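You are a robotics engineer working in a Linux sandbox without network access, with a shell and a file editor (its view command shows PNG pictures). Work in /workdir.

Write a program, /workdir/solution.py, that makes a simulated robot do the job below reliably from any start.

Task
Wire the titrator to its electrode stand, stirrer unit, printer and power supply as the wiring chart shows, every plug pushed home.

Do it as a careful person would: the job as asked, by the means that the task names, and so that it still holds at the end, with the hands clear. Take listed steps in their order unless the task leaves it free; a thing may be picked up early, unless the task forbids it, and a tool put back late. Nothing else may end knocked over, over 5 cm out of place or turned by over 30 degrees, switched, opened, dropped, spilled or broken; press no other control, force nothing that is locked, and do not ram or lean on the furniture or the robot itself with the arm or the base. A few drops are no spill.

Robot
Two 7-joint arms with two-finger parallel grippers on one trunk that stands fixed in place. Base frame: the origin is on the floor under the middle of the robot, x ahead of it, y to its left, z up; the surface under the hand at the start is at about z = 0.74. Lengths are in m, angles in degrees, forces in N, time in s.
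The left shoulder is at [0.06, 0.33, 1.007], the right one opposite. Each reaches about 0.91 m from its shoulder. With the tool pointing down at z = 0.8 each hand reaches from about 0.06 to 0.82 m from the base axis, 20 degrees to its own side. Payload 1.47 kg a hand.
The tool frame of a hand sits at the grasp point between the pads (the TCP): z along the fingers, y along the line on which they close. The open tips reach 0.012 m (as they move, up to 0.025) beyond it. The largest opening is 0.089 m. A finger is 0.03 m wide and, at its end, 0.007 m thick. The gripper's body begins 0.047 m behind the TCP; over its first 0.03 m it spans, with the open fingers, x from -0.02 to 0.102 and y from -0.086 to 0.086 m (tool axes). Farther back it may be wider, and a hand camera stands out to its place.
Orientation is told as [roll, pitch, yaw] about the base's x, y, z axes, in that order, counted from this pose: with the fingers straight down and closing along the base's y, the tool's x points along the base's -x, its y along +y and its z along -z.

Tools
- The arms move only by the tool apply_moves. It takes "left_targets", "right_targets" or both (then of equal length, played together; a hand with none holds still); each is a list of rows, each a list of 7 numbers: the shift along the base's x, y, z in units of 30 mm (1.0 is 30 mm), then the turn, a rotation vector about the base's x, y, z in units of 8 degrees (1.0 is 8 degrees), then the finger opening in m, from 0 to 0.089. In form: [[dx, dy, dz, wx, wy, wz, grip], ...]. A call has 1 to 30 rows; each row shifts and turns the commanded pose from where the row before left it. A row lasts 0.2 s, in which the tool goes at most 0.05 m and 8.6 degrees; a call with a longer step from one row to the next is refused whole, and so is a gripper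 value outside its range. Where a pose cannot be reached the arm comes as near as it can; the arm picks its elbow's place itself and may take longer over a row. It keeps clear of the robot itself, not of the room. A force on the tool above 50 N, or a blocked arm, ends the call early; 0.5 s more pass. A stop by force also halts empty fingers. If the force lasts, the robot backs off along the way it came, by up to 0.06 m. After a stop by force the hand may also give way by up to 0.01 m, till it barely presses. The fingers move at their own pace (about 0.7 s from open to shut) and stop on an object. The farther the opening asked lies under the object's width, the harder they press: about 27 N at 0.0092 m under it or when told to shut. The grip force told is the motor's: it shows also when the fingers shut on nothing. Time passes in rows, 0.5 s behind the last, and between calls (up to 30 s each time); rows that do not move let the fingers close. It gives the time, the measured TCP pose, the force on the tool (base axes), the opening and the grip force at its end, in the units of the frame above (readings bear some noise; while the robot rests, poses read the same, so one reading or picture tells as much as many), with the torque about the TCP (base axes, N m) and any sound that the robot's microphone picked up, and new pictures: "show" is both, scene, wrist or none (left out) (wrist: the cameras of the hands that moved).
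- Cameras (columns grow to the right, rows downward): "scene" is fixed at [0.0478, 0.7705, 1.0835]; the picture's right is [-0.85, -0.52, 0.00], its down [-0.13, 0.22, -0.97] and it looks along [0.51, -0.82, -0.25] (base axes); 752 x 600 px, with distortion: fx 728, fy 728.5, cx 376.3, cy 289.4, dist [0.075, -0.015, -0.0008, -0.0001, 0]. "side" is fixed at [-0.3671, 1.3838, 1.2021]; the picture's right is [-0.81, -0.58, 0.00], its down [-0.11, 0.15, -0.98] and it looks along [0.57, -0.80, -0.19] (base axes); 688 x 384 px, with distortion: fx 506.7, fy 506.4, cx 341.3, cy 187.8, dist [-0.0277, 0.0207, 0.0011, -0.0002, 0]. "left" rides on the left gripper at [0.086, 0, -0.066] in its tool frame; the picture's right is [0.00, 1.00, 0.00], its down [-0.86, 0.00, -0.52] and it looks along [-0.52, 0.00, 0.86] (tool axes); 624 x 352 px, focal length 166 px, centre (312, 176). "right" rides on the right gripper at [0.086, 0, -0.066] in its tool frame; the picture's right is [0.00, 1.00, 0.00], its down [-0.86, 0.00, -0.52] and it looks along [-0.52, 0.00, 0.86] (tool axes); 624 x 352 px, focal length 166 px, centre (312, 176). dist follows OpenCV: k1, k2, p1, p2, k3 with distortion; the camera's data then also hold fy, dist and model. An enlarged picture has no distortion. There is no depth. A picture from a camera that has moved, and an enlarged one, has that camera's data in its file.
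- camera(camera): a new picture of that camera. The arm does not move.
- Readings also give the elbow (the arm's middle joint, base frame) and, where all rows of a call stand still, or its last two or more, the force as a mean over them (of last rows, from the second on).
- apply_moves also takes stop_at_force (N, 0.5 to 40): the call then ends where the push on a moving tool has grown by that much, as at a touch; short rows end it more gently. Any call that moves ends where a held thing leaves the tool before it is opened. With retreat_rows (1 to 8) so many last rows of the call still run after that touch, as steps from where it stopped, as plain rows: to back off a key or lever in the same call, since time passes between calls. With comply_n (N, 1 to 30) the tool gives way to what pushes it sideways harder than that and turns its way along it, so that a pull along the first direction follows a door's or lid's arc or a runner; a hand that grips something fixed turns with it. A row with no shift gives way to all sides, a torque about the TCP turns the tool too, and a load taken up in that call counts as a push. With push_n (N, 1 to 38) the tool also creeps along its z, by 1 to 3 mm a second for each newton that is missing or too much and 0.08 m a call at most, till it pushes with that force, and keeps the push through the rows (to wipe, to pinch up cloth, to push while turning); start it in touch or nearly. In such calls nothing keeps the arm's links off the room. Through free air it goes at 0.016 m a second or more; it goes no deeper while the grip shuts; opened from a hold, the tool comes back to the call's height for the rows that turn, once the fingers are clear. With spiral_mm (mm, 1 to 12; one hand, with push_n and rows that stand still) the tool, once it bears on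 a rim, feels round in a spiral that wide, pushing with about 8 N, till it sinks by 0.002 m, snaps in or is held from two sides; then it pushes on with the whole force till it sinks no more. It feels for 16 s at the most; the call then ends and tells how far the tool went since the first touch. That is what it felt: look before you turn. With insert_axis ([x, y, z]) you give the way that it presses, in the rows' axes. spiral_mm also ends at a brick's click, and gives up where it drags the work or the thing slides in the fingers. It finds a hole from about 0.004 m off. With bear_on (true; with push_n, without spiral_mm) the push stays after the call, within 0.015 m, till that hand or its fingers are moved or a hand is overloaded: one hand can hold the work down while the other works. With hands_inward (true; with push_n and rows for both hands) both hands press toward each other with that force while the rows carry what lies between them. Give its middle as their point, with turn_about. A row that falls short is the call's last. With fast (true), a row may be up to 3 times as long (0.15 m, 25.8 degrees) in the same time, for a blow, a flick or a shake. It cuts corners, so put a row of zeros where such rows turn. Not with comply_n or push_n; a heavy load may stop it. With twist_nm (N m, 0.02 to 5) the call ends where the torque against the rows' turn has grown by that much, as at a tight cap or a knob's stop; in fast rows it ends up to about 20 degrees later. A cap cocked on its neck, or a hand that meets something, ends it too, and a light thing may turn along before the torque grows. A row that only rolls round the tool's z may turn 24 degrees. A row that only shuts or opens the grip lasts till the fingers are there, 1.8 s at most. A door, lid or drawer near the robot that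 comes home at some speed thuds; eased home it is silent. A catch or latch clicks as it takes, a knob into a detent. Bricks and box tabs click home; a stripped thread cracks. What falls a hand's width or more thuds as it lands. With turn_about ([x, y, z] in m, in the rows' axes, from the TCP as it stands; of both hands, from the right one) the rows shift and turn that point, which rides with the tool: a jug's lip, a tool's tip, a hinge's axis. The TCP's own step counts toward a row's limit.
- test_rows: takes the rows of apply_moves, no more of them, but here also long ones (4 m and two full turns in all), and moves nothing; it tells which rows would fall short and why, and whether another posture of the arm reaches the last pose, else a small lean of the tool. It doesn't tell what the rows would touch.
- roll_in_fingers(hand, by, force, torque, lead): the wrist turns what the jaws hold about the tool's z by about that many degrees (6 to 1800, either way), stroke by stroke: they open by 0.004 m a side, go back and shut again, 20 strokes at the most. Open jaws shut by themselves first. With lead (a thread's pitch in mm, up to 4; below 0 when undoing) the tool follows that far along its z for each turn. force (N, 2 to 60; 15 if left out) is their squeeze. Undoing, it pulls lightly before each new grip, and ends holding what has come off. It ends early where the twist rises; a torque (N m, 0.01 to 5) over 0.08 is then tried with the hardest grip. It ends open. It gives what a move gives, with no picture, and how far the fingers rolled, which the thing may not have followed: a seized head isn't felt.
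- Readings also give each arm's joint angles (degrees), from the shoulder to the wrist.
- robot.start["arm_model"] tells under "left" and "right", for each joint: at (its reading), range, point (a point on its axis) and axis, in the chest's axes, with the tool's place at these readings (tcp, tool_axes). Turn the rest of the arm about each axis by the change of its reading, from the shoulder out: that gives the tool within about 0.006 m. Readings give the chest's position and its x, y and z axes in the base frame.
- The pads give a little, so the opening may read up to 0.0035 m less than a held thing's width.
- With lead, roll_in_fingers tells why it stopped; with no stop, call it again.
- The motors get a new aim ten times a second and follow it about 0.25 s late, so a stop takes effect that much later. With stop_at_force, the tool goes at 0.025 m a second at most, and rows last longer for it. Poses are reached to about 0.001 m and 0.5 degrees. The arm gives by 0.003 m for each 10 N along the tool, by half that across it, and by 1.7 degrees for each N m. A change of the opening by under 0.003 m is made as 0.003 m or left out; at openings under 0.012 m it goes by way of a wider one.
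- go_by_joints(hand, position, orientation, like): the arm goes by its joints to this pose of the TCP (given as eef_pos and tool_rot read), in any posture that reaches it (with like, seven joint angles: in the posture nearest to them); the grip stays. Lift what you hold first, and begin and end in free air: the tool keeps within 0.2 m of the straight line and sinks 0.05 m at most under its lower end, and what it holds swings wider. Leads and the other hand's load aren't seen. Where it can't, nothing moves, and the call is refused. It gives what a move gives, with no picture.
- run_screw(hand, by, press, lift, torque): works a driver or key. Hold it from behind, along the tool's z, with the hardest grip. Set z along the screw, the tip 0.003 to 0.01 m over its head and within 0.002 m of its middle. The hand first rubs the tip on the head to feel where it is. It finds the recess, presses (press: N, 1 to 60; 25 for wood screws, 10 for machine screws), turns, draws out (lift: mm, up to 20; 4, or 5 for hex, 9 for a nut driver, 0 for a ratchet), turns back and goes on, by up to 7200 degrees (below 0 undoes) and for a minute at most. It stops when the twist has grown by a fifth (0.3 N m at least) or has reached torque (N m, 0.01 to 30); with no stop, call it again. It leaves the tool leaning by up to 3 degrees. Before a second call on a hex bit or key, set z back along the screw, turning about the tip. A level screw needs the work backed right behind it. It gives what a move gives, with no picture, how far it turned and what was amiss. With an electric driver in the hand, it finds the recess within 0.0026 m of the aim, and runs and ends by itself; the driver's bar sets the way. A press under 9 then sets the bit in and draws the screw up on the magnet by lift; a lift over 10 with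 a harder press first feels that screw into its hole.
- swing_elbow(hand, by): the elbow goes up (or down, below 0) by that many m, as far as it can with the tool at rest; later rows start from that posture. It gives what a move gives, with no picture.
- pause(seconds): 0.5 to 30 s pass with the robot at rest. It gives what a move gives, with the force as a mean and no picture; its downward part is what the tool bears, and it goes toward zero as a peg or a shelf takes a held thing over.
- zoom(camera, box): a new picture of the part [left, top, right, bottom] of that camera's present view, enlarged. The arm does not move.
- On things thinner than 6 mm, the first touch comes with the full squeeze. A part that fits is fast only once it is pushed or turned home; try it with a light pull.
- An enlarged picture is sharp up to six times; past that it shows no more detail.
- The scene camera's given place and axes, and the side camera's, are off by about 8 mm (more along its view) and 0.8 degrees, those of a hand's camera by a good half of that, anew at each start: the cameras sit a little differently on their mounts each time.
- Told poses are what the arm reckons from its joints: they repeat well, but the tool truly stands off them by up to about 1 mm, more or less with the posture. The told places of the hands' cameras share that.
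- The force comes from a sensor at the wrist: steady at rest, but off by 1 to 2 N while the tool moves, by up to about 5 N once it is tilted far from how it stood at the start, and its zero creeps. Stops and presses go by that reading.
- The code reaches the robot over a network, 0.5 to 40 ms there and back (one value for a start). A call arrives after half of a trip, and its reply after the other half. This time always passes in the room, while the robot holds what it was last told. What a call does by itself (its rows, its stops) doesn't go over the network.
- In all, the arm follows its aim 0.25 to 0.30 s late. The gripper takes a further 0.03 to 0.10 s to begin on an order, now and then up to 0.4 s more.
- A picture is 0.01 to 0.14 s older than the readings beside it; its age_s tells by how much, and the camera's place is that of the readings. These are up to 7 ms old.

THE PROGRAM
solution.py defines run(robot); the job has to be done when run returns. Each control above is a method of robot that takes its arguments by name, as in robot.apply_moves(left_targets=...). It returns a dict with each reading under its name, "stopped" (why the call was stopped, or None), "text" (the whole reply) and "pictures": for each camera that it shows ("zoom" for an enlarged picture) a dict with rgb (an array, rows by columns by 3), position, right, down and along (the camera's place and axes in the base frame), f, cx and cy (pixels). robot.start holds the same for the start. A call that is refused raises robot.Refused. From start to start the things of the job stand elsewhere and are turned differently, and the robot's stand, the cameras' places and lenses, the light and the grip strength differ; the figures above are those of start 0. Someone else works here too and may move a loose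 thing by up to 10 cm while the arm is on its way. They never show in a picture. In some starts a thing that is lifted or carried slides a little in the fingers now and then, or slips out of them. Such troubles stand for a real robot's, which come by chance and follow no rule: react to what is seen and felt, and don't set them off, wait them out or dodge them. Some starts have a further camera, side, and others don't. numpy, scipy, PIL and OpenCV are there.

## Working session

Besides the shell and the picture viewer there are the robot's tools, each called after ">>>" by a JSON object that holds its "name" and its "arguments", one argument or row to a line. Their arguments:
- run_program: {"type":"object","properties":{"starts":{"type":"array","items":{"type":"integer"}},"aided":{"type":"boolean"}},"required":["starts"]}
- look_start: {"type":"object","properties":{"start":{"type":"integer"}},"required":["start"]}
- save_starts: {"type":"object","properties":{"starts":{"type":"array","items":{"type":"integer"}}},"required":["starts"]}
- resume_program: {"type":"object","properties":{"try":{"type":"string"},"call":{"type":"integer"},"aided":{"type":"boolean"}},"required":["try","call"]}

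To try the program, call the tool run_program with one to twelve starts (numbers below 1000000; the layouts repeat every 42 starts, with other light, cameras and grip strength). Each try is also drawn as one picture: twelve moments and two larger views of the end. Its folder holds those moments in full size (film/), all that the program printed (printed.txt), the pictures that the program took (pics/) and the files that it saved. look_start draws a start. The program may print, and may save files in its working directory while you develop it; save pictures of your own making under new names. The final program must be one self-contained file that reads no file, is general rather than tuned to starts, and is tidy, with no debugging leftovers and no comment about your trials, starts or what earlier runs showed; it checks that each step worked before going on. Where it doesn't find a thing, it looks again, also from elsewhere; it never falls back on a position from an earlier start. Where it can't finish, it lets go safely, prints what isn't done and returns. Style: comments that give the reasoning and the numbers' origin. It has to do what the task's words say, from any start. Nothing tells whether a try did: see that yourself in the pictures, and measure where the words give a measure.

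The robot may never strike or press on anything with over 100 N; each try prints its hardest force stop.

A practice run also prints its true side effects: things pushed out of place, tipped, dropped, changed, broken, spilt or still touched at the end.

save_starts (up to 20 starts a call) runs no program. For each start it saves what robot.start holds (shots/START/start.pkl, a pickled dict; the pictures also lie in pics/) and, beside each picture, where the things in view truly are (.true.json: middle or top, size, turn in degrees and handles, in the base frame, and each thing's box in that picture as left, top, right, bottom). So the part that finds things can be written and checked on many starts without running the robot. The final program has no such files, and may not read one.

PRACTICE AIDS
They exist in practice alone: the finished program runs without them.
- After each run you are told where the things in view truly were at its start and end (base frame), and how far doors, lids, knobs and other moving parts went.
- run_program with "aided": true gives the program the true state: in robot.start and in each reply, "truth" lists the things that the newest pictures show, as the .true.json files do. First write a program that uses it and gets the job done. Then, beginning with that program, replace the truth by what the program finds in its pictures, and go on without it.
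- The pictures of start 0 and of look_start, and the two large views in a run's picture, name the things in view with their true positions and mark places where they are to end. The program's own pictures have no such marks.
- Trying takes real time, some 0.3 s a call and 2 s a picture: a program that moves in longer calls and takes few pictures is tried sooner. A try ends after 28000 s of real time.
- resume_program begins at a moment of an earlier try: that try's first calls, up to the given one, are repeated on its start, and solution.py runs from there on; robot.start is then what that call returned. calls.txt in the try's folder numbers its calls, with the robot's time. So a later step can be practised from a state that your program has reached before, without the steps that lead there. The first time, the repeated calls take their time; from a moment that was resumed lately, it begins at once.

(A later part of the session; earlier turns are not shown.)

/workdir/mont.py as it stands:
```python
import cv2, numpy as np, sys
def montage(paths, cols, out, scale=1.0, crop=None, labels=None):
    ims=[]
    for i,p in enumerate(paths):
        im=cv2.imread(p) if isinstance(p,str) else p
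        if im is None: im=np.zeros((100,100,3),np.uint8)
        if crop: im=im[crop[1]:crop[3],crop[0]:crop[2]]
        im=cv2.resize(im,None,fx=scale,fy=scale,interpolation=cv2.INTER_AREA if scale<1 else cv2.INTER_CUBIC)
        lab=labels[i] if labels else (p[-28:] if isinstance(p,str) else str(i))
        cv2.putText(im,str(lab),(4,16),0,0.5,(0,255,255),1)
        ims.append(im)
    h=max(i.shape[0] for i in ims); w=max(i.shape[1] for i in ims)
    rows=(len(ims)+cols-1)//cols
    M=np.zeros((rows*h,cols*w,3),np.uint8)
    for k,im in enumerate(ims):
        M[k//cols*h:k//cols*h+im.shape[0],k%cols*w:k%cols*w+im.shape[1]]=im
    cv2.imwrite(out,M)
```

View /workdir/v/m2.png

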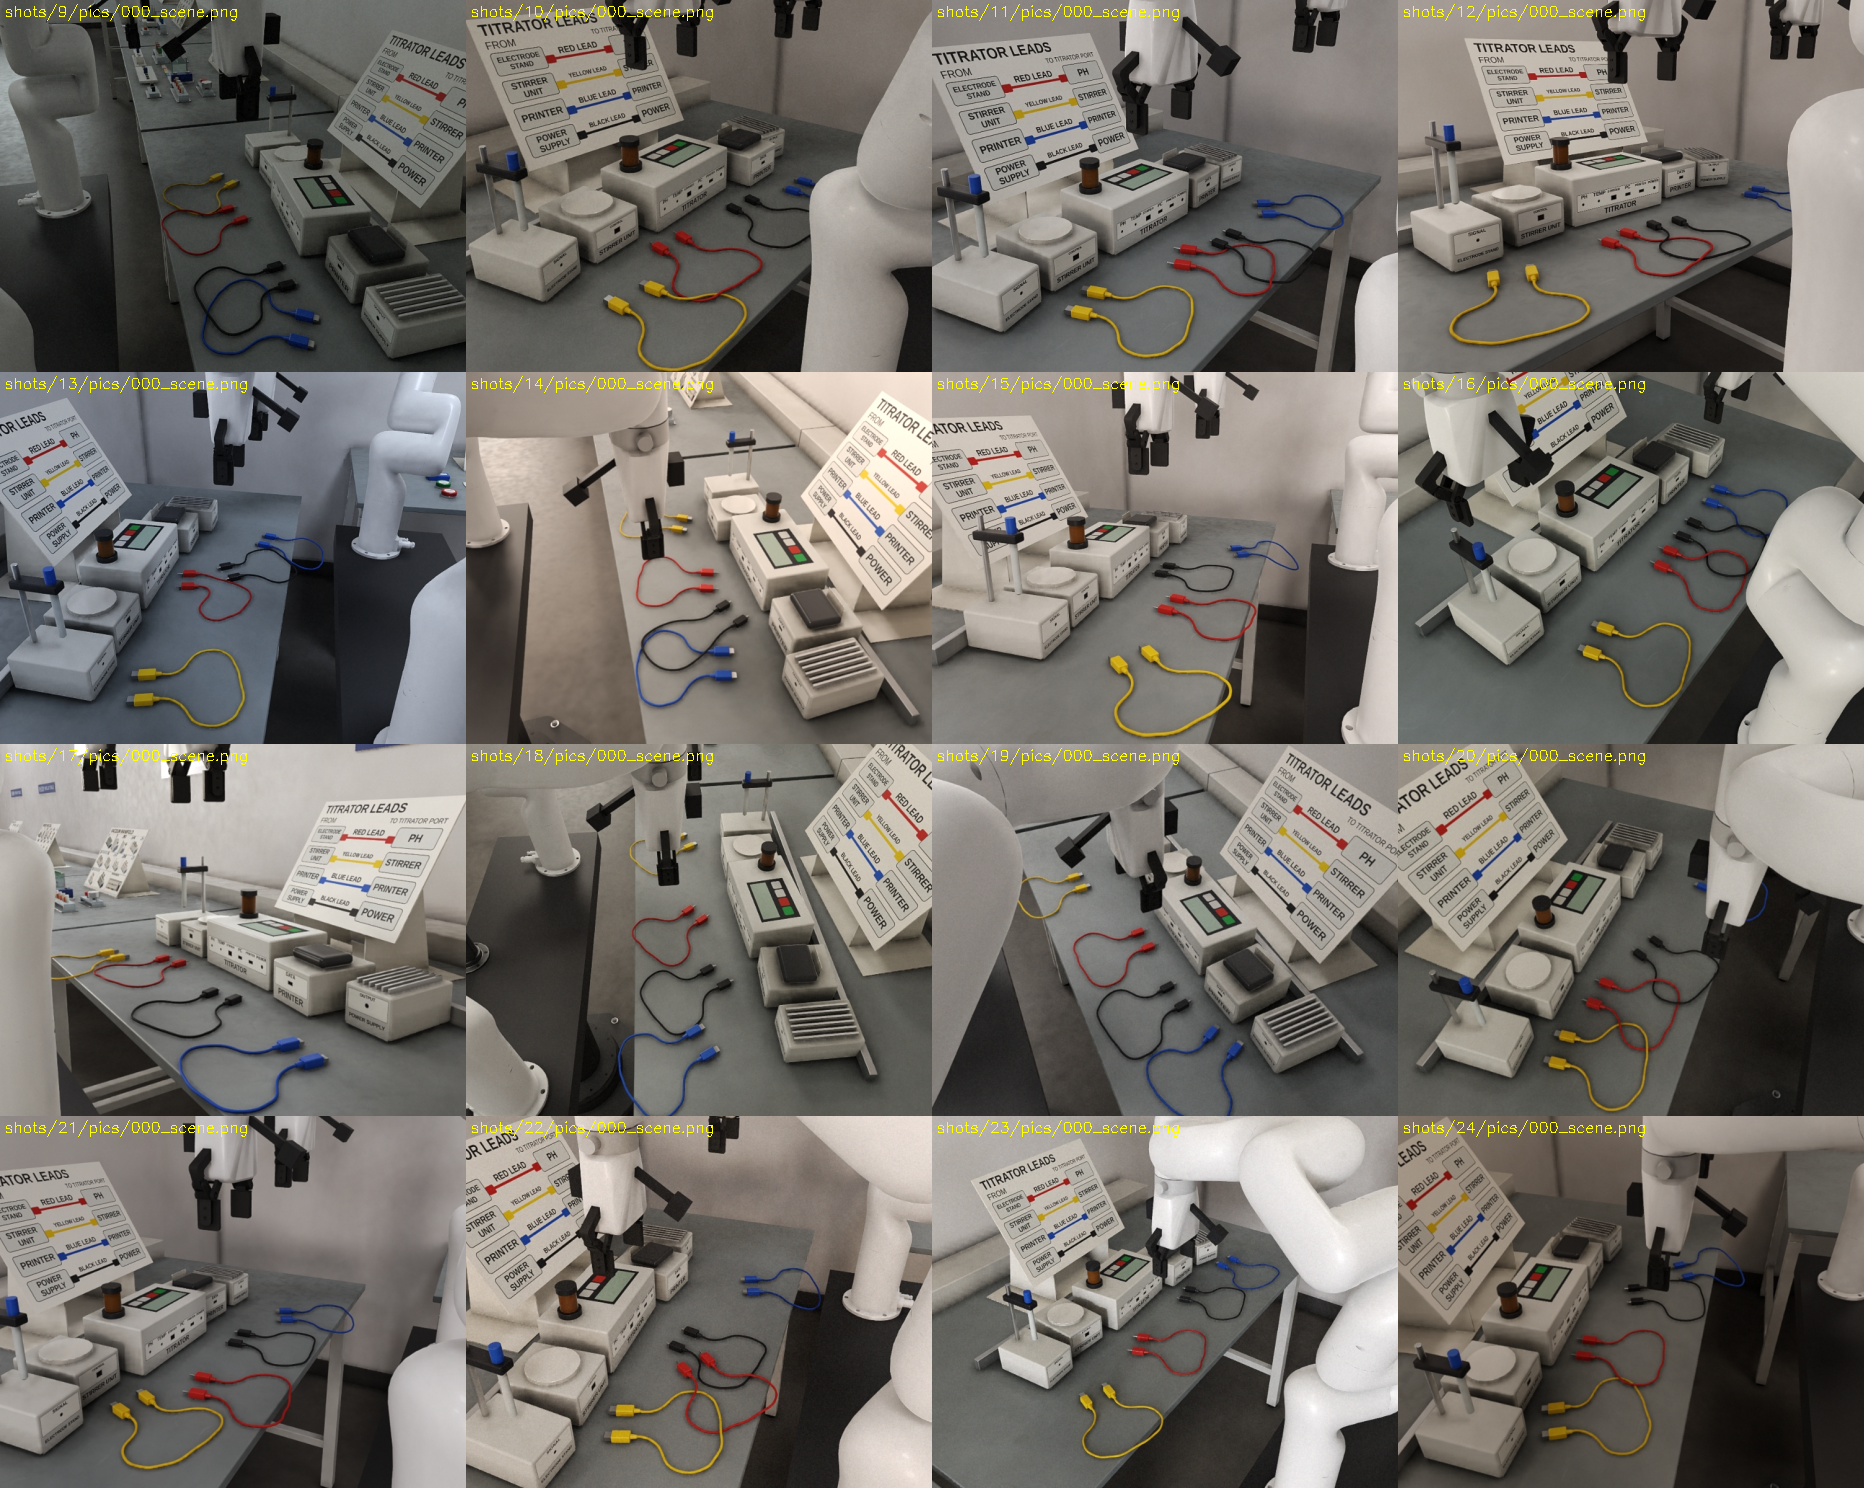

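```bash
cd /workdir; python3 - <<'EOF'
import json,glob,pickle
seen=set()
for s in range(46):
    for f in glob.glob(f'shots/{s}/pics/*.true.json'):
        for t in json.load(open(f))['things']:
            if t['name'] not in seen:
                seen.add(t['name']); print(s,t)
for s in range(46):
    d=pickle.load(open(f'shots/{s}/start.pkl','rb'))
    print(s,d['left_eef_pos'],d['left_tool_rot'],d['right_eef_pos'],d['right_tool_rot'],d['left_grip_width'],list(d['pictures']),[(p['rgb'].shape[:2],round(p['f'])) for p in d['pictures'].values()], d['pictures']['scene']['position'])
EOF
```

```text
0 {'name': 'red lead', 'centre': [0.427, 0.01, 0.744], 'corners': [[0.381, 0.08, 0.742], [0.401, -0.072, 0.743], [0.462, -0.059, 0.746], [0.507, 0.061, 0.748]], 'top_z': 0.748, 'box': [359, 219, 408, 236]}
0 {'name': 'red plug', 'centre': [0.532, 0.068, 0.747], 'size': [0.016, 0.013, 0.054], 'yaw': -74.0, 'tilt': 87, 'foot_top_z': [0.739, 0.755], 'box': [344, 223, 360, 228]}
0 {'name': 'yellow lead', 'centre': [0.477, 0.409, 0.742], 'corners': [[0.411, 0.357, 0.742], [0.535, 0.343, 0.746], [0.563, 0.391, 0.746], [0.478, 0.488, 0.742]], 'top_z': 0.746, 'box': [264, 246, 329, 268]}
0 {'name': 'yellow plug', 'centre': [0.584, 0.378, 0.746], 'size': [0.016, 0.013, 0.053], 'yaw': -121.0, 'tilt': 90, 'foot_top_z': [0.74, 0.753], 'box': [270, 243, 278, 251]}
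0 {'name': 'blue lead', 'centre': [0.457, -0.266, 0.742], 'corners': [[0.402, -0.282, 0.742], [0.453, -0.351, 0.742], [0.54, -0.236, 0.746], [0.443, -0.179, 0.742]], 'top_z': 0.746, 'box': [395, 204, 437, 215]}
0 {'name': 'blue plug', 'centre': [0.563, -0.236, 0.746], 'size': [0.016, 0.013, 0.049], 'yaw': -89.0, 'tilt': 90, 'foot_top_z': [0.74, 0.753], 'box': [384, 204, 396, 209]}
0 {'name': 'black lead', 'centre': [0.509, 0.022, 0.742], 'corners': [[0.438, -0.022, 0.742], [0.565, -0.047, 0.746], [0.597, 0.007, 0.746], [0.506, 0.101, 0.742]], 'top_z': 0.746, 'box': [339, 216, 391, 231]}
0 {'name': 'black plug', 'centre': [0.616, -0.005, 0.746], 'size': [0.016, 0.013, 0.05], 'yaw': -120.0, 'tilt': 90, 'foot_top_z': [0.74, 0.753], 'box': [340, 214, 346, 219]}
0 {'name': 'printer', 'centre': [0.727, -0.208, 0.787], 'size': [0.11, 0.14, 0.095], 'yaw': -96.0, 'tilt': 0, 'foot_top_z': [0.74, 0.835], 'box': [338, 175, 373, 208]}
0 {'name': 'power supply', 'centre': [0.697, -0.349, 0.779], 'size': [0.09, 0.14, 0.078], 'yaw': -101.0, 'tilt': 0, 'foot_top_z': [0.74, 0.818], 'box': [360, 176, 395, 201]}
2 {'name': 'titrator', 'centre': [0.564, -0.043, 0.821], 'size': [0.24, 0.14, 0.162], 'yaw': -85.0, 'tilt': 0, 'foot_top_z': [0.74, 0.902], 'box': [345, 148, 457, 253]}
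2 {'name': 'stirrer unit', 'centre': [0.58, 0.156, 0.779], 'size': [0.11, 0.14, 0.078], 'yaw': -91.0, 'tilt': 0, 'foot_top_z': [0.74, 0.818], 'box': [335, 169, 377, 205]}
4 {'name': 'electrode stand', 'centre': [0.605, 0.439, 0.85], 'size': [0.09, 0.14, 0.22], 'yaw': -89.0, 'tilt': 0, 'foot_top_z': [0.74, 0.96], 'box': [266, 93, 323, 180]}
0 [0.3655, 0.14, 1.111] [0.0, 0.1, 0.1] [0.4106, -0.2134, 1.0246] [0.0, 0.0, 0.0] 0.0888 ['scene', 'right', 'left', 'side'] [((600, 752), 728), ((352, 624), 166), ((352, 624), 166), ((384, 688), 507)] [0.0478 0.7705 1.0835]
1 [0.3502, 0.1761, 1.1188] [0.0, 0.0, 0.0] [0.3746, -0.1139, 1.1192] [0.0, 0.0, 0.0] 0.0889 ['scene', 'right', 'left', 'side'] [((600, 752), 815), ((352, 624), 166), ((352, 624), 166), ((384, 688), 456)] [-0.0112 -0.62    1.269 ]
2 [0.3803, 0.094, 1.1148] [0.0, 0.0, 0.1] [0.3956, -0.2405, 1.0712] [0.0, -0.1, 0.0] 0.0887 ['scene', 'right', 'left', 'side'] [((600, 752), 768), ((352, 624), 166), ((352, 624), 166), ((384, 688), 467)] [0.0214 0.6677 1.2868]
3 [0.3726, 0.2753, 1.1179] [0.1, -0.1, 0.1] [0.3915, -0.0284, 1.064] [0.2, 0.0, -0.1] 0.0887 ['scene', 'right', 'left', 'side'] [((600, 752), 685), ((352, 624), 166), ((352, 624), 166), ((384, 688), 468)] [ 0.1082 -0.5862  1.3695]
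4 [0.4429, 0.3797, 1.0685] [0.0, -0.1, 0.1] [0.3782, -0.1018, 1.1242] [0.0, 0.0, 0.0] 0.0887 ['scene', 'right', 'left', 'side'] [((600, 752), 756), ((352, 624), 166), ((352, 624), 166), ((384, 688), 462)] [0.2002 0.9045 1.2641]
5 [0.4371, 0.1515, 1.029] [0.0, 0.0, 0.1] [0.41, -0.2143, 1.0864] [0.1, 0.0, 0.1] 0.0889 ['scene', 'right', 'left', 'side'] [((600, 752), 700), ((352, 624), 166), ((352, 624), 166), ((384, 688), 471)] [0.2259 0.7555 1.2124]
6 [0.4512, 0.1017, 1.053] [0.0, 0.1, 0.1] [0.4993, -0.4038, 1.0756] [0.0, 0.1, 0.1] 0.0888 ['scene', 'right', 'left', 'side'] [((600, 752), 782), ((352, 624), 166), ((352, 624), 166), ((384, 688), 490)] [ 0.0188 -0.9037  1.098 ]
7 [0.4388, 0.1481, 1.0371] [-0.1, 0.0, 0.1] [0.3826, -0.2599, 1.1096] [0.1, 0.0, 0.1] 0.0888 ['scene', 'right', 'left', 'side'] [((600, 752), 640), ((352, 624), 166), ((352, 624), 166), ((384, 688), 507)] [ 0.3229 -0.7595  1.4782]
8 [0.4456, 0.1248, 1.0329] [0.0, 0.0, 0.0] [0.3458, -0.1838, 1.1192] [-0.1, 0.0, 0.0] 0.0888 ['scene', 'right', 'left', 'side'] [((600, 752), 816), ((352, 624), 166), ((352, 624), 166), ((384, 688), 506)] [0.1031 0.7257 1.2875]
9 [0.2814, 0.6627, 1.0513] [-0.2, 0.2, 0.0] [0.3879, -0.0514, 1.0988] [0.0, 0.1, 0.1] 0.0887 ['scene', 'right', 'left', 'side'] [((600, 752), 704), ((352, 624), 166), ((352, 624), 166), ((384, 688), 507)] [ 0.2179 -0.662   1.3133]
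10 [0.3793, 0.2655, 1.108] [0.0, 0.0, 0.0] [0.3804, -0.0951, 1.0959] [0.1, 0.1, -0.1] 0.0888 ['scene', 'right', 'left', 'side'] [((600, 752), 816), ((352, 624), 166), ((352, 624), 166), ((384, 688), 496)] [-0.0735  0.7648  1.2492]
11 [0.4392, 0.1464, 1.0536] [0.0, 0.0, 0.1] [0.3568, -0.1624, 1.1297] [-0.1, 0.0, 0.0] 0.0888 ['scene', 'right', 'left', 'side'] [((600, 752), 816), ((352, 624), 166), ((352, 624), 166), ((384, 688), 444)] [0.0511 0.6701 1.2379]
12 [0.433, 0.1631, 1.0464] [0.0, 0.0, 0.1] [0.412, -0.2107, 1.0713] [0.0, 0.0, 0.0] 0.0887 ['scene', 'right', 'left', 'side'] [((600, 752), 784), ((352, 624), 166), ((352, 624), 166), ((384, 688), 507)] [-0.0531  0.6605  1.0897]
13 [0.382, 0.0882, 1.0754] [0.0, 0.0, 0.1] [0.3834, -0.2588, 1.0602] [0.0, 0.0, 0.1] 0.0888 ['scene', 'right', 'left', 'side'] [((600, 752), 697), ((352, 624), 166), ((352, 624), 166), ((384, 688), 452)] [0.2419 0.7793 1.289 ]
14 [0.4222, 0.1902, 1.0244] [0.0, -0.1, 0.0] [0.4241, -0.1859, 1.0448] [0.0, -0.1, 0.0] 0.0887 ['scene', 'right', 'left', 'side'] [((600, 752), 707), ((352, 624), 166), ((352, 624), 166), ((384, 688), 468)] [ 0.3619 -0.7361  1.438 ]
15 [0.4367, 0.1529, 1.0383] [0.0, 0.0, 0.0] [0.4211, -0.1933, 1.0677] [-0.1, -0.1, 0.0] 0.0889 ['scene', 'right', 'left', 'side'] [((600, 752), 698), ((352, 624), 166), ((352, 624), 166), ((384, 688), 415)] [0.1884 0.8274 1.1409]
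16 [0.4856, 0.433, 1.0925] [0.0, 0.0, 0.1] [0.3904, -0.0261, 1.0465] [0.0, 0.0, 0.1] 0.0888 ['scene', 'right', 'left', 'side'] [((600, 752), 816), ((352, 624), 166), ((352, 624), 166), ((384, 688), 495)] [0.0383 0.7239 1.4928]
17 [0.3394, 0.1957, 1.1203] [0.0, 0.0, 0.1] [0.3734, -0.1166, 1.0942] [0.0, -0.1, -0.1] 0.0888 ['scene', 'right', 'left', 'side'] [((600, 752), 811), ((352, 624), 166), ((352, 624), 166), ((384, 688), 498)] [ 0.0071 -0.7688  1.0704]
18 [0.451, 0.2853, 1.0386] [-0.1, -0.1, 0.0] [0.3753, -0.1129, 1.0967] [0.0, 0.0, 0.0] 0.0887 ['scene', 'right', 'left', 'side'] [((600, 752), 661), ((352, 624), 166), ((352, 624), 166), ((384, 688), 507)] [ 0.3709 -0.6354  1.5365]
19 [0.3802, 0.2643, 1.0715] [0.0, -0.1, 0.1] [0.387, -0.0581, 1.0972] [0.0, 0.0, 0.0] 0.0888 ['scene', 'right', 'left', 'side'] [((600, 752), 688), ((352, 624), 166), ((352, 624), 166), ((384, 688), 431)] [ 0.1963 -0.5337  1.5094]
20 [0.3679, 0.1347, 1.0874] [0.0, 0.0, 0.1] [0.4302, -0.2727, 1.1318] [0.0, 0.0, 0.0] 0.0888 ['scene', 'right', 'left', 'side'] [((600, 752), 712), ((352, 624), 166), ((352, 624), 166), ((384, 688), 464)] [0.3207 0.5747 1.5423]
21 [0.3847, 0.0772, 1.0765] [0.0, -0.1, 0.1] [0.3988, -0.2349, 1.0952] [0.0, 0.0, 0.0] 0.0889 ['scene', 'right', 'left', 'side'] [((600, 752), 772), ((352, 624), 166), ((352, 624), 166), ((384, 688), 437)] [0.0951 0.6636 1.1939]
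22 [0.4482, 0.1157, 1.0336] [0.0, 0.0, 0.1] [0.3937, -0.2432, 1.1054] [0.0, -0.1, 0.2] 0.0888 ['scene', 'right', 'left', 'side'] [((600, 752), 799), ((352, 624), 166), ((352, 624), 166), ((384, 688), 438)] [0.1468 0.6986 1.366 ]
23 [0.4216, 0.191, 1.057] [0.0, 0.0, 0.0] [0.368, -0.1337, 1.1068] [0.0, 0.0, 0.0] 0.0887 ['scene', 'right', 'left', 'side'] [((600, 752), 816), ((352, 624), 166), ((352, 624), 166), ((384, 688), 454)] [-0.0471  0.9088  1.5325]
24 [0.4383, 0.1486, 1.0428] [0.0, 0.0, 0.1] [0.426, -0.1813, 1.0803] [-0.1, -0.2, -0.1] 0.0889 ['scene', 'right', 'left', 'side'] [((600, 752), 748), ((352, 624), 166), ((352, 624), 166), ((384, 688), 507)] [0.3448 0.7314 1.4197]
25 [0.4396, 0.145, 1.0458] [0.0, 0.0, 0.1] [0.3344, -0.2043, 1.1186] [0.0, 0.0, 0.0] 0.0889 ['scene', 'right', 'left', 'side'] [((600, 752), 679), ((352, 624), 166), ((352, 624), 166), ((384, 688), 507)] [ 0.1518 -0.6862  1.5201]
26 [0.3897, 0.2494, 1.097] [0.0, 0.2, 0.1] [0.3784, -0.1004, 1.085] [0.0, -0.1, 0.0] 0.0888 ['scene', 'right', 'left', 'side'] [((600, 752), 745), ((352, 624), 166), ((352, 624), 166), ((384, 688), 472)] [0.1648 0.939  1.1163]
27 [0.424, 0.1862, 1.0314] [0.0, 0.0, 0.1] [0.4296, -0.1716, 1.0438] [0.0, 0.0, 0.0] 0.0889 ['scene', 'right', 'left', 'side'] [((600, 752), 730), ((352, 624), 166), ((352, 624), 166), ((384, 688), 501)] [0.3437 0.6768 1.521 ]
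28 [0.4339, 0.1632, 1.0641] [-0.1, 0.1, -0.1] [0.402, -0.2306, 1.0412] [0.0, 0.0, 0.1] 0.089 ['scene', 'right', 'left', 'side'] [((600, 752), 816), ((352, 624), 166), ((352, 624), 166), ((384, 688), 459)] [ 0.0423 -0.8196  1.1793]
29 [0.3888, 0.049, 1.0627] [0.0, 0.0, 0.1] [0.4106, -0.3413, 1.0253] [-0.1, 0.0, 0.1] 0.0888 ['scene', 'right', 'left', 'side'] [((600, 752), 666), ((352, 624), 166), ((352, 624), 166), ((384, 688), 443)] [0.0052 0.6901 1.2296]
30 [0.3836, 0.0778, 1.1219] [0.0, 0.0, 0.0] [0.4209, -0.1929, 1.067] [0.0, -0.1, 0.0] 0.0889 ['scene', 'right', 'left', 'side'] [((600, 752), 744), ((352, 624), 166), ((352, 624), 166), ((384, 688), 440)] [ 0.2589 -0.885   1.2194]
31 [0.4199, 0.1955, 1.0979] [0.0, -0.1, 0.1] [0.3735, -0.1176, 1.1144] [0.0, 0.0, 0.0] 0.0889 ['scene', 'right', 'left', 'side'] [((600, 752), 708), ((352, 624), 166), ((352, 624), 166), ((384, 688), 418)] [ 0.1742 -0.722   1.37  ]
32 [0.4889, 0.2864, 1.0682] [0.2, -0.2, -0.2] [0.4436, -0.1316, 1.0441] [0.0, 0.0, 0.1] 0.0888 ['scene', 'right', 'left', 'side'] [((600, 752), 816), ((352, 624), 166), ((352, 624), 166), ((384, 688), 386)] [ 0.1499 -0.6712  1.4616]
33 [0.4206, 0.1934, 1.0683] [0.0, 0.0, 0.1] [0.4255, -0.1826, 1.0481] [0.0, -0.1, 0.0] 0.0889 ['scene', 'right', 'left', 'side'] [((600, 752), 772), ((352, 624), 166), ((352, 624), 166), ((384, 688), 470)] [ 0.1178 -0.7903  1.1494]
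34 [0.3782, 0.1024, 1.0682] [-0.1, 0.0, 0.1] [0.3386, -0.1967, 1.1279] [0.0, 0.0, 0.0] 0.0888 ['scene', 'right', 'left', 'side'] [((600, 752), 816), ((352, 624), 166), ((352, 624), 166), ((384, 688), 466)] [-0.0232  0.6993  1.1103]
35 [0.4146, 0.2055, 1.0848] [0.0, 0.0, 0.1] [0.4287, -0.1752, 1.0454] [0.0, -0.1, 0.0] 0.0888 ['scene', 'right', 'left', 'side'] [((600, 752), 787), ((352, 624), 166), ((352, 624), 166), ((384, 688), 480)] [0.2709 0.7929 1.2388]
36 [0.4227, 0.1888, 1.0311] [0.0, 0.0, 0.0] [0.3757, -0.1083, 1.0685] [0.0, 0.1, 0.1] 0.0888 ['scene', 'right', 'left', 'side'] [((600, 752), 615), ((352, 624), 166), ((352, 624), 166), ((384, 688), 507)] [ 0.6134 -0.5467  1.5961]
37 [0.4191, 0.1969, 1.0251] [0.0, 0.1, 0.2] [0.3644, -0.1427, 1.0911] [0.0, 0.0, 0.0] 0.0887 ['scene', 'right', 'left', 'side'] [((600, 752), 724), ((352, 624), 166), ((352, 624), 166), ((384, 688), 492)] [0.1499 0.8174 1.2487]
38 [0.4138, 0.2069, 1.0242] [0.0, 0.0, 0.0] [0.4418, -0.1373, 1.0541] [0.0, 0.0, 0.0] 0.0888 ['scene', 'right', 'left', 'side'] [((600, 752), 753), ((352, 624), 166), ((352, 624), 166), ((384, 688), 507)] [0.2301 0.901  1.0787]
39 [0.4407, 0.1408, 1.037] [0.1, 0.0, 0.0] [0.439, -0.1481, 1.0309] [0.0, 0.0, 0.0] 0.0889 ['scene', 'right', 'left', 'side'] [((600, 752), 790), ((352, 624), 166), ((352, 624), 166), ((384, 688), 469)] [0.1584 0.8158 1.147 ]
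40 [0.405, 0.2247, 1.0492] [0.1, 0.0, 0.1] [0.3658, -0.1385, 1.1163] [0.0, 0.0, 0.0] 0.0888 ['scene', 'right', 'left', 'side'] [((600, 752), 666), ((352, 624), 166), ((352, 624), 166), ((384, 688), 420)] [ 0.3085 -0.692   1.3789]
41 [0.3482, 0.1798, 1.1146] [0.0, 0.0, 0.1] [0.4332, -0.1645, 1.0633] [0.0, 0.0, -0.1] 0.0888 ['scene', 'right', 'left', 'side'] [((600, 752), 759), ((352, 624), 166), ((352, 624), 166), ((384, 688), 507)] [0.1069 0.8372 1.1322]
42 [0.3492, 0.1778, 1.0989] [0.0, 0.0, 0.1] [0.4212, -0.1936, 1.0248] [0.0, 0.1, -0.3] 0.0888 ['scene', 'right', 'left', 'side'] [((600, 752), 706), ((352, 624), 166), ((352, 624), 166), ((384, 688), 485)] [0.1997 0.8483 1.1098]
43 [0.4087, 0.2175, 1.1266] [0.1, 0.2, 0.2] [0.4496, -0.1102, 1.0557] [0.0, 0.0, -0.1] 0.0888 ['scene', 'right', 'left', 'side'] [((600, 752), 816), ((352, 624), 166), ((352, 624), 166), ((384, 688), 507)] [-0.0696  0.7272  1.175 ]
44 [0.3778, 0.1014, 1.1178] [-0.1, -0.1, 0.0] [0.3818, -0.2621, 1.067] [0.0, 0.0, -0.2] 0.089 ['scene', 'right', 'left', 'side'] [((600, 752), 816), ((352, 624), 166), ((352, 624), 166), ((384, 688), 491)] [-0.1089 -0.8185  1.0707]
45 [0.4085, 0.3443, 1.0295] [0.0, 0.0, 0.1] [0.4615, -0.0304, 1.0241] [0.0, 0.0, 0.1] 0.0888 ['scene', 'right', 'left', 'side'] [((600, 752), 684), ((352, 624), 166), ((352, 624), 166), ((384, 688), 455)] [0.1891 0.9721 1.1855]
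```

```bash
cd /workdir; cat > solution.py <<'EOF'
import numpy as np, pickle
from scipy.spatial.transform import Rotation as Rot
R0=np.diag([-1.,1,-1])
def Rof(rpy): return Rot.from_euler('xyz',rpy,degrees=True).as_matrix()@R0
def run(robot):
    st=robot.start
    print(st.get('truth'))
    print([m for m in dir(robot) if not m.startswith('__')])
    def go(hand,p,rpy,grip,show='none'):
        nonlocal st
        p0=np.array(st[hand+'_eef_pos']); Ra=Rof(st[hand+'_tool_rot']); Rb=Rof(rpy)
        d=np.array(p)-p0; w=Rot.from_matrix(Rb@Ra.T).as_rotvec(degrees=True)
        n=int(max(np.linalg.norm(d)/0.04,np.linalg.norm(w)/8,1))+1
        rows=[list(d/n/0.03)+list(w/n/8)+[grip]]*n
        st=robot.apply_moves(**{hand+'_targets':rows,'show':show})
        print(st['text'])
        return st
    go('right',[0.53,-0.25,0.90],[0,0,0],0.089,'wrist')
    go('left',[0.55,0.0,0.85],[0,0,0],0.089,'wrist')
    r=robot.zoom(camera='left',box=[208,100,416,276]); print(r['text']); print({k:v for k,v in r['pictures']['zoom'].items() if k!='rgb'}, r['pictures']['zoom']['rgb'].shape)
    go('left',[0.60,0.0,0.79],[0,-30,0],0.089,'both')
    r=robot.zoom(camera='left',box=[208,100,416,276])
    r=robot.zoom(camera='left',box=[260,150,364,210]);print({k:v for k,v in r['pictures']['zoom'].items() if k!='rgb'}, r['pictures']['zoom']['rgb'].shape)
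    go('left',[0.57,0.0,0.79],[0,-55,0],0.089,'both')
    r=robot.zoom(camera='left',box=[208,100,416,276])
    go('left',[0.55,0.33,0.85],[0,0,0],0.089,'wrist')
    go('left',[0.57,0.35,0.79],[0,0,0],0.089,'both')
    r=robot.zoom(camera='left',box=[208,100,416,276])
    r=robot.zoom(camera='scene',box=[200,260,350,350])
    r=robot.zoom(camera='scene',box=[70,430,200,510])
    r=robot.zoom(camera='scene',box=[290,320,410,400])
EOF
```

```text
(no output)
```

>>> {"name": "run_program", "arguments": {
  "starts": [0],
  "aided": true
}}

```text
start 0: the program ran to its end; ended at 14 s after 14 calls; force stops 0; side effects: none; picture: runs/004_start0/film.png
truly, at the start (base frame, m): red lead middle [0.427, 0.01, 0.744]; red plug middle [0.532, 0.068, 0.747], turned -74.0 degrees; red plug middle [0.535, 0.003, 0.747], turned -76.0 degrees; yellow lead middle [0.477, 0.409, 0.742]; yellow plug middle [0.584, 0.378, 0.746], turned -121.0 degrees; yellow plug middle [0.556, 0.33, 0.746], turned -121.0 degrees; blue lead middle [0.457, -0.266, 0.742]; blue plug middle [0.563, -0.236, 0.746], turned -89.0 degrees; blue plug middle [0.564, -0.292, 0.746], turned -89.0 degrees; black lead middle [0.509, 0.022, 0.742]; black plug middle [0.616, -0.005, 0.746], turned -120.0 degrees; black plug middle [0.586, -0.056, 0.746], turned -114.0 degrees; printer middle [0.727, -0.208, 0.787], turned -96.0 degrees; power supply middle [0.697, -0.349, 0.779], turned -101.0 degrees
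truly, at the end (base frame, m): red lead middle [0.427, 0.01, 0.744]; red plug middle [0.532, 0.068, 0.747], turned -74.0 degrees; red plug middle [0.535, 0.003, 0.747], turned -76.0 degrees; yellow lead middle [0.477, 0.409, 0.742]; yellow plug middle [0.584, 0.378, 0.746], turned -121.0 degrees; yellow plug middle [0.556, 0.33, 0.746], turned -121.0 degrees; blue lead middle [0.457, -0.266, 0.742]; blue plug middle [0.563, -0.236, 0.746], turned -89.0 degrees; blue plug middle [0.564, -0.292, 0.746], turned -89.0 degrees; black lead middle [0.509, 0.022, 0.742]; black plug middle [0.616, -0.005, 0.746], turned -120.0 degrees; black plug middle [0.586, -0.056, 0.746], turned -114.0 degrees; electrode stand middle [0.738, 0.33, 0.85], turned -90.0 degrees; stirrer unit middle [0.727, 0.2, 0.779], turned -94.0 degrees; power supply middle [0.697, -0.349, 0.779], turned -101.0 degrees; printer middle [0.727, -0.208, 0.787], turned -96.0 degrees
, -0.0016,  0.8027]), 'right': array([2.2e-03, 1.0e+00, 2.0e-04]), 'down': array([ 0.4793, -0.0013,  0.8777]), 'along': array([ 0.8777, -0.0019, -0.4793]), 'f': 975.0, 'cx': 312.0, 'cy': 152.5, 'age_s': 0.11} (352, 624, 3)
time: 9.2
left_eef_pos: [0.5705, 0.0012, 0.7919]
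left_tool_rot: [0.3, -54.8, -0.5]
left_force: [1.6, 0.3, 1.9]
left_ft_torque: [-0.03, 0.37, -0.04]
left_grip_width: 0.0888
left_gripper_force: 0.0
left_joint angles: [95.9, 60.6, -55.7, 126.3, 15.9, -16.0, -125.9]
left_elbow: [0.076, 0.0569, 1.1251]
right_eef_pos: [0.5295, -0.249, 0.9002]
right_tool_rot: [0.0, 0.0, 0.0]
right_force: [-0.3, 0.1, 0.1]
right_ft_torque: [-0.02, -0.04, 0.0]
right_grip_width: 0.0888
right_gripper_force: 0.2
right_joint angles: [119.7, -19.0, -105.6, 120.8, -22.2, 56.0, -153.9]
right_elbow: [0.158, -0.3989, 1.2789]
left joints allow a turn about the tool's z of: [170.0, -360.0]
chest position: [-0.0, -0.0001, 1.007]
chest axes: [[1.0, 0.0, 0.0], [0.0, 1.0, 0.0], [0.0, 0.0, 1.0]]
time: 12.4
left_eef_pos: [0.55, 0.3296, 0.8498]
left_tool_rot: [-0.1, -0.2, -0.1]
left_force: [0.1, -0.1, -0.1]
left_ft_torque: [0.02, 0.01, -0.01]
left_grip_width: 0.0888
left_gripper_force: 0.1
left_joint angles: [-19.4, 13.3, 20.0, 122.0, -6.3, 45.5, -175.5]
left_elbow: [0.175, 0.351, 1.2812]
right_eef_pos: [0.5296, -0.2489, 0.9003]
right_tool_rot: [0.0, 0.0, 0.0]
right_force: [0.2, 0.0, 0.0]
right_ft_torque: [0.0, 0.03, 0.01]
right_grip_width: 0.0888
right_gripper_force: 0.1
right_joint angles: [119.7, -19.0, -105.6, 120.8, -22.2, 56.0, -153.9]
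right_elbow: [0.158, -0.3989, 1.2789]
left joints allow a turn about the tool's z of: [0.0, -360.0]
chest position: [-0.0, -0.0001, 1.007]
chest axes: [[1.0, 0.0, 0.0], [0.0, 1.0, 0.0], [0.0, 0.0, 1.0]]
time: 14.2
left_eef_pos: [0.5694, 0.3499, 0.79]
left_tool_rot: [-0.1, 0.0, 0.4]
left_force: [0.2, 0.0, 0.3]
left_ft_torque: [0.01, 0.03, 0.0]
left_grip_width: 0.0888
left_gripper_force: 0.0
left_joint angles: [-19.1, 23.6, 17.3, 118.9, -10.8, 39.0, -174.2]
left_elbow: [0.2192, 0.3689, 1.255]
right_eef_pos: [0.5296, -0.249, 0.9002]
right_tool_rot: [0.0, 0.0, 0.0]
right_force: [0.1, 0.0, -0.1]
right_ft_torque: [-0.01, 0.0, 0.0]
right_grip_width: 0.0888
right_gripper_force: 0.0
right_joint angles: [119.7, -19.0, -105.6, 120.8, -22.2, 56.0, -153.9]
right_elbow: [0.158, -0.3989, 1.2789]
left joints allow a turn about the tool's z of: [30.0, -360.0]
chest position: [-0.0, -0.0001, 1.007]
chest axes: [[1.0, 0.0, 0.0], [0.0, 1.0, 0.0], [0.0, 0.0, 1.0]]
```

```bash
cd /workdir; ls -R runs/004_start0; cat runs/004_start0/calls.txt; head -c 3000 runs/004_start0/printed.txt | tail -c 1000; grep -n "cx" runs/004_start0/printed.txt; grep -n "apply_moves'" runs/004_start0/printed.txt; python3 -c "
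from mont import *
import glob
montage(sorted(glob.glob('runs/004_start0/pics/*_[lrz]*.png'))[2:],3,'v/m1.png',1.0)
"
```

```text
runs/004_start0:
calls.txt
film
film.png
pics
printed.txt
solution.py

runs/004_start0/film:
00_0s.png
01_0s.png
02_7s.png
03_7s.png
04_7s.png
05_9s.png
06_9s.png
07_14s.png
08_14s.png
09_14s.png
10_14s.png
11_14s.png

runs/004_start0/pics:
000_left.json
000_left.png
000_right.json
000_right.png
000_scene.json
000_scene.png
000_side.json
000_side.png
001_right.json
001_right.png
002_left.json
002_left.png
003_zoom.json
003_zoom.png
004_left.json
004_left.png
004_scene.json
004_scene.png
005_zoom.json
005_zoom.png
006_zoom.json
006_zoom.png
007_left.json
007_left.png
007_scene.json
007_scene.png
008_zoom.json
008_zoom.png
009_left.json
009_left.png
010_left.json
010_left.png
010_scene.json
010_scene.png
011_zoom.json
011_zoom.png
012_zoom.json
012_zoom.png
013_zoom.json
013_zoom.png
014_zoom.json
014_zoom.png
1 2.4 s apply_moves
2 4.7 s apply_moves
3 4.8 s zoom
4 7.0 s apply_moves
5 7.1 s zoom
6 7.1 s zoom
7 9.2 s apply_moves
8 9.3 s zoom
9 12.4 s apply_moves
10 14.2 s apply_moves
11 14.2 s zoom
12 14.2 s zoom
13 14.3 s zoom
14 14.3 s zoom
 {'name': 'power supply', 'centre': [0.697, -0.349, 0.779], 'size': [0.09, 0.14, 0.078], 'yaw': -101.0, 'tilt': 0, 'foot_top_z': [0.74, 0.818]}]
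['Refused', '_answer', '_n', 'start']
time: 2.4
left_eef_pos: [0.3655, 0.14, 1.111]
left_tool_rot: [0.0, 0.1, 0.1]
left_force: [-0.1, 0.0, 0.0]
left_ft_torque: [-0.01, -0.02, 0.0]
left_grip_width: 0.0888
left_gripper_force: 0.1
left_joint angles: [60.3, -24.3, -21.7, 114.9, -8.7, 88.0, -139.2]
left_elbow: [0.0389, 0.4063, 1.2941]
right_eef_pos: [0.5294, -0.2488, 0.9004]
right_tool_rot: [0.0, 0.0, 0.0]
right_force: [-0.2, 0.1, 0.1]
right_ft_torque: [-0.01, -0.02, 0.0]
right_grip_width: 0.0888
right_gripper_force: 0.1
right_joint angles: [119.7, -18.9, -105.5, 120.9, -22.1, 55.9, -153.9]
right_elbow: [0.1582, -0.399, 1.2801]
right joints allow a turn about the tool's z of: [340.0, -40.0]
chest position: [-0.0, -0.0001, 1.007]
chest axes: [[1.0, 0.0, 0.0], [0.0, 1.0, 0.0], [0.0, 0.0, 1.0]]
time: 4.7
left_eef_pos: [0.5507, 0.0003, 0.8503]
left_too43:2.00 times; it has an f, cx and cy of its own
44:{'position': array([ 4.646e-01, -3.000e-04,  9.170e-01]), 'right': array([-0.0018,  1.    ,  0.0021]), 'down': array([8.576e-01, 6.000e-04, 5.142e-01]), 'along': array([ 0.5142,  0.0027, -0.8576]), 'f': 332.4, 'cx': 312.0, 'cy': 152.0, 'age_s': 0.117} (352, 624, 3)
65:{'position': array([ 0.4911, -0.0016,  0.8027]), 'right': array([2.2e-03, 1.0e+00, 2.0e-04]), 'down': array([ 0.4793, -0.0013,  0.8777]), 'along': array([ 0.8777, -0.0019, -0.4793]), 'f': 975.0, 'cx': 312.0, 'cy': 152.5, 'age_s': 0.11} (352, 624, 3)
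```

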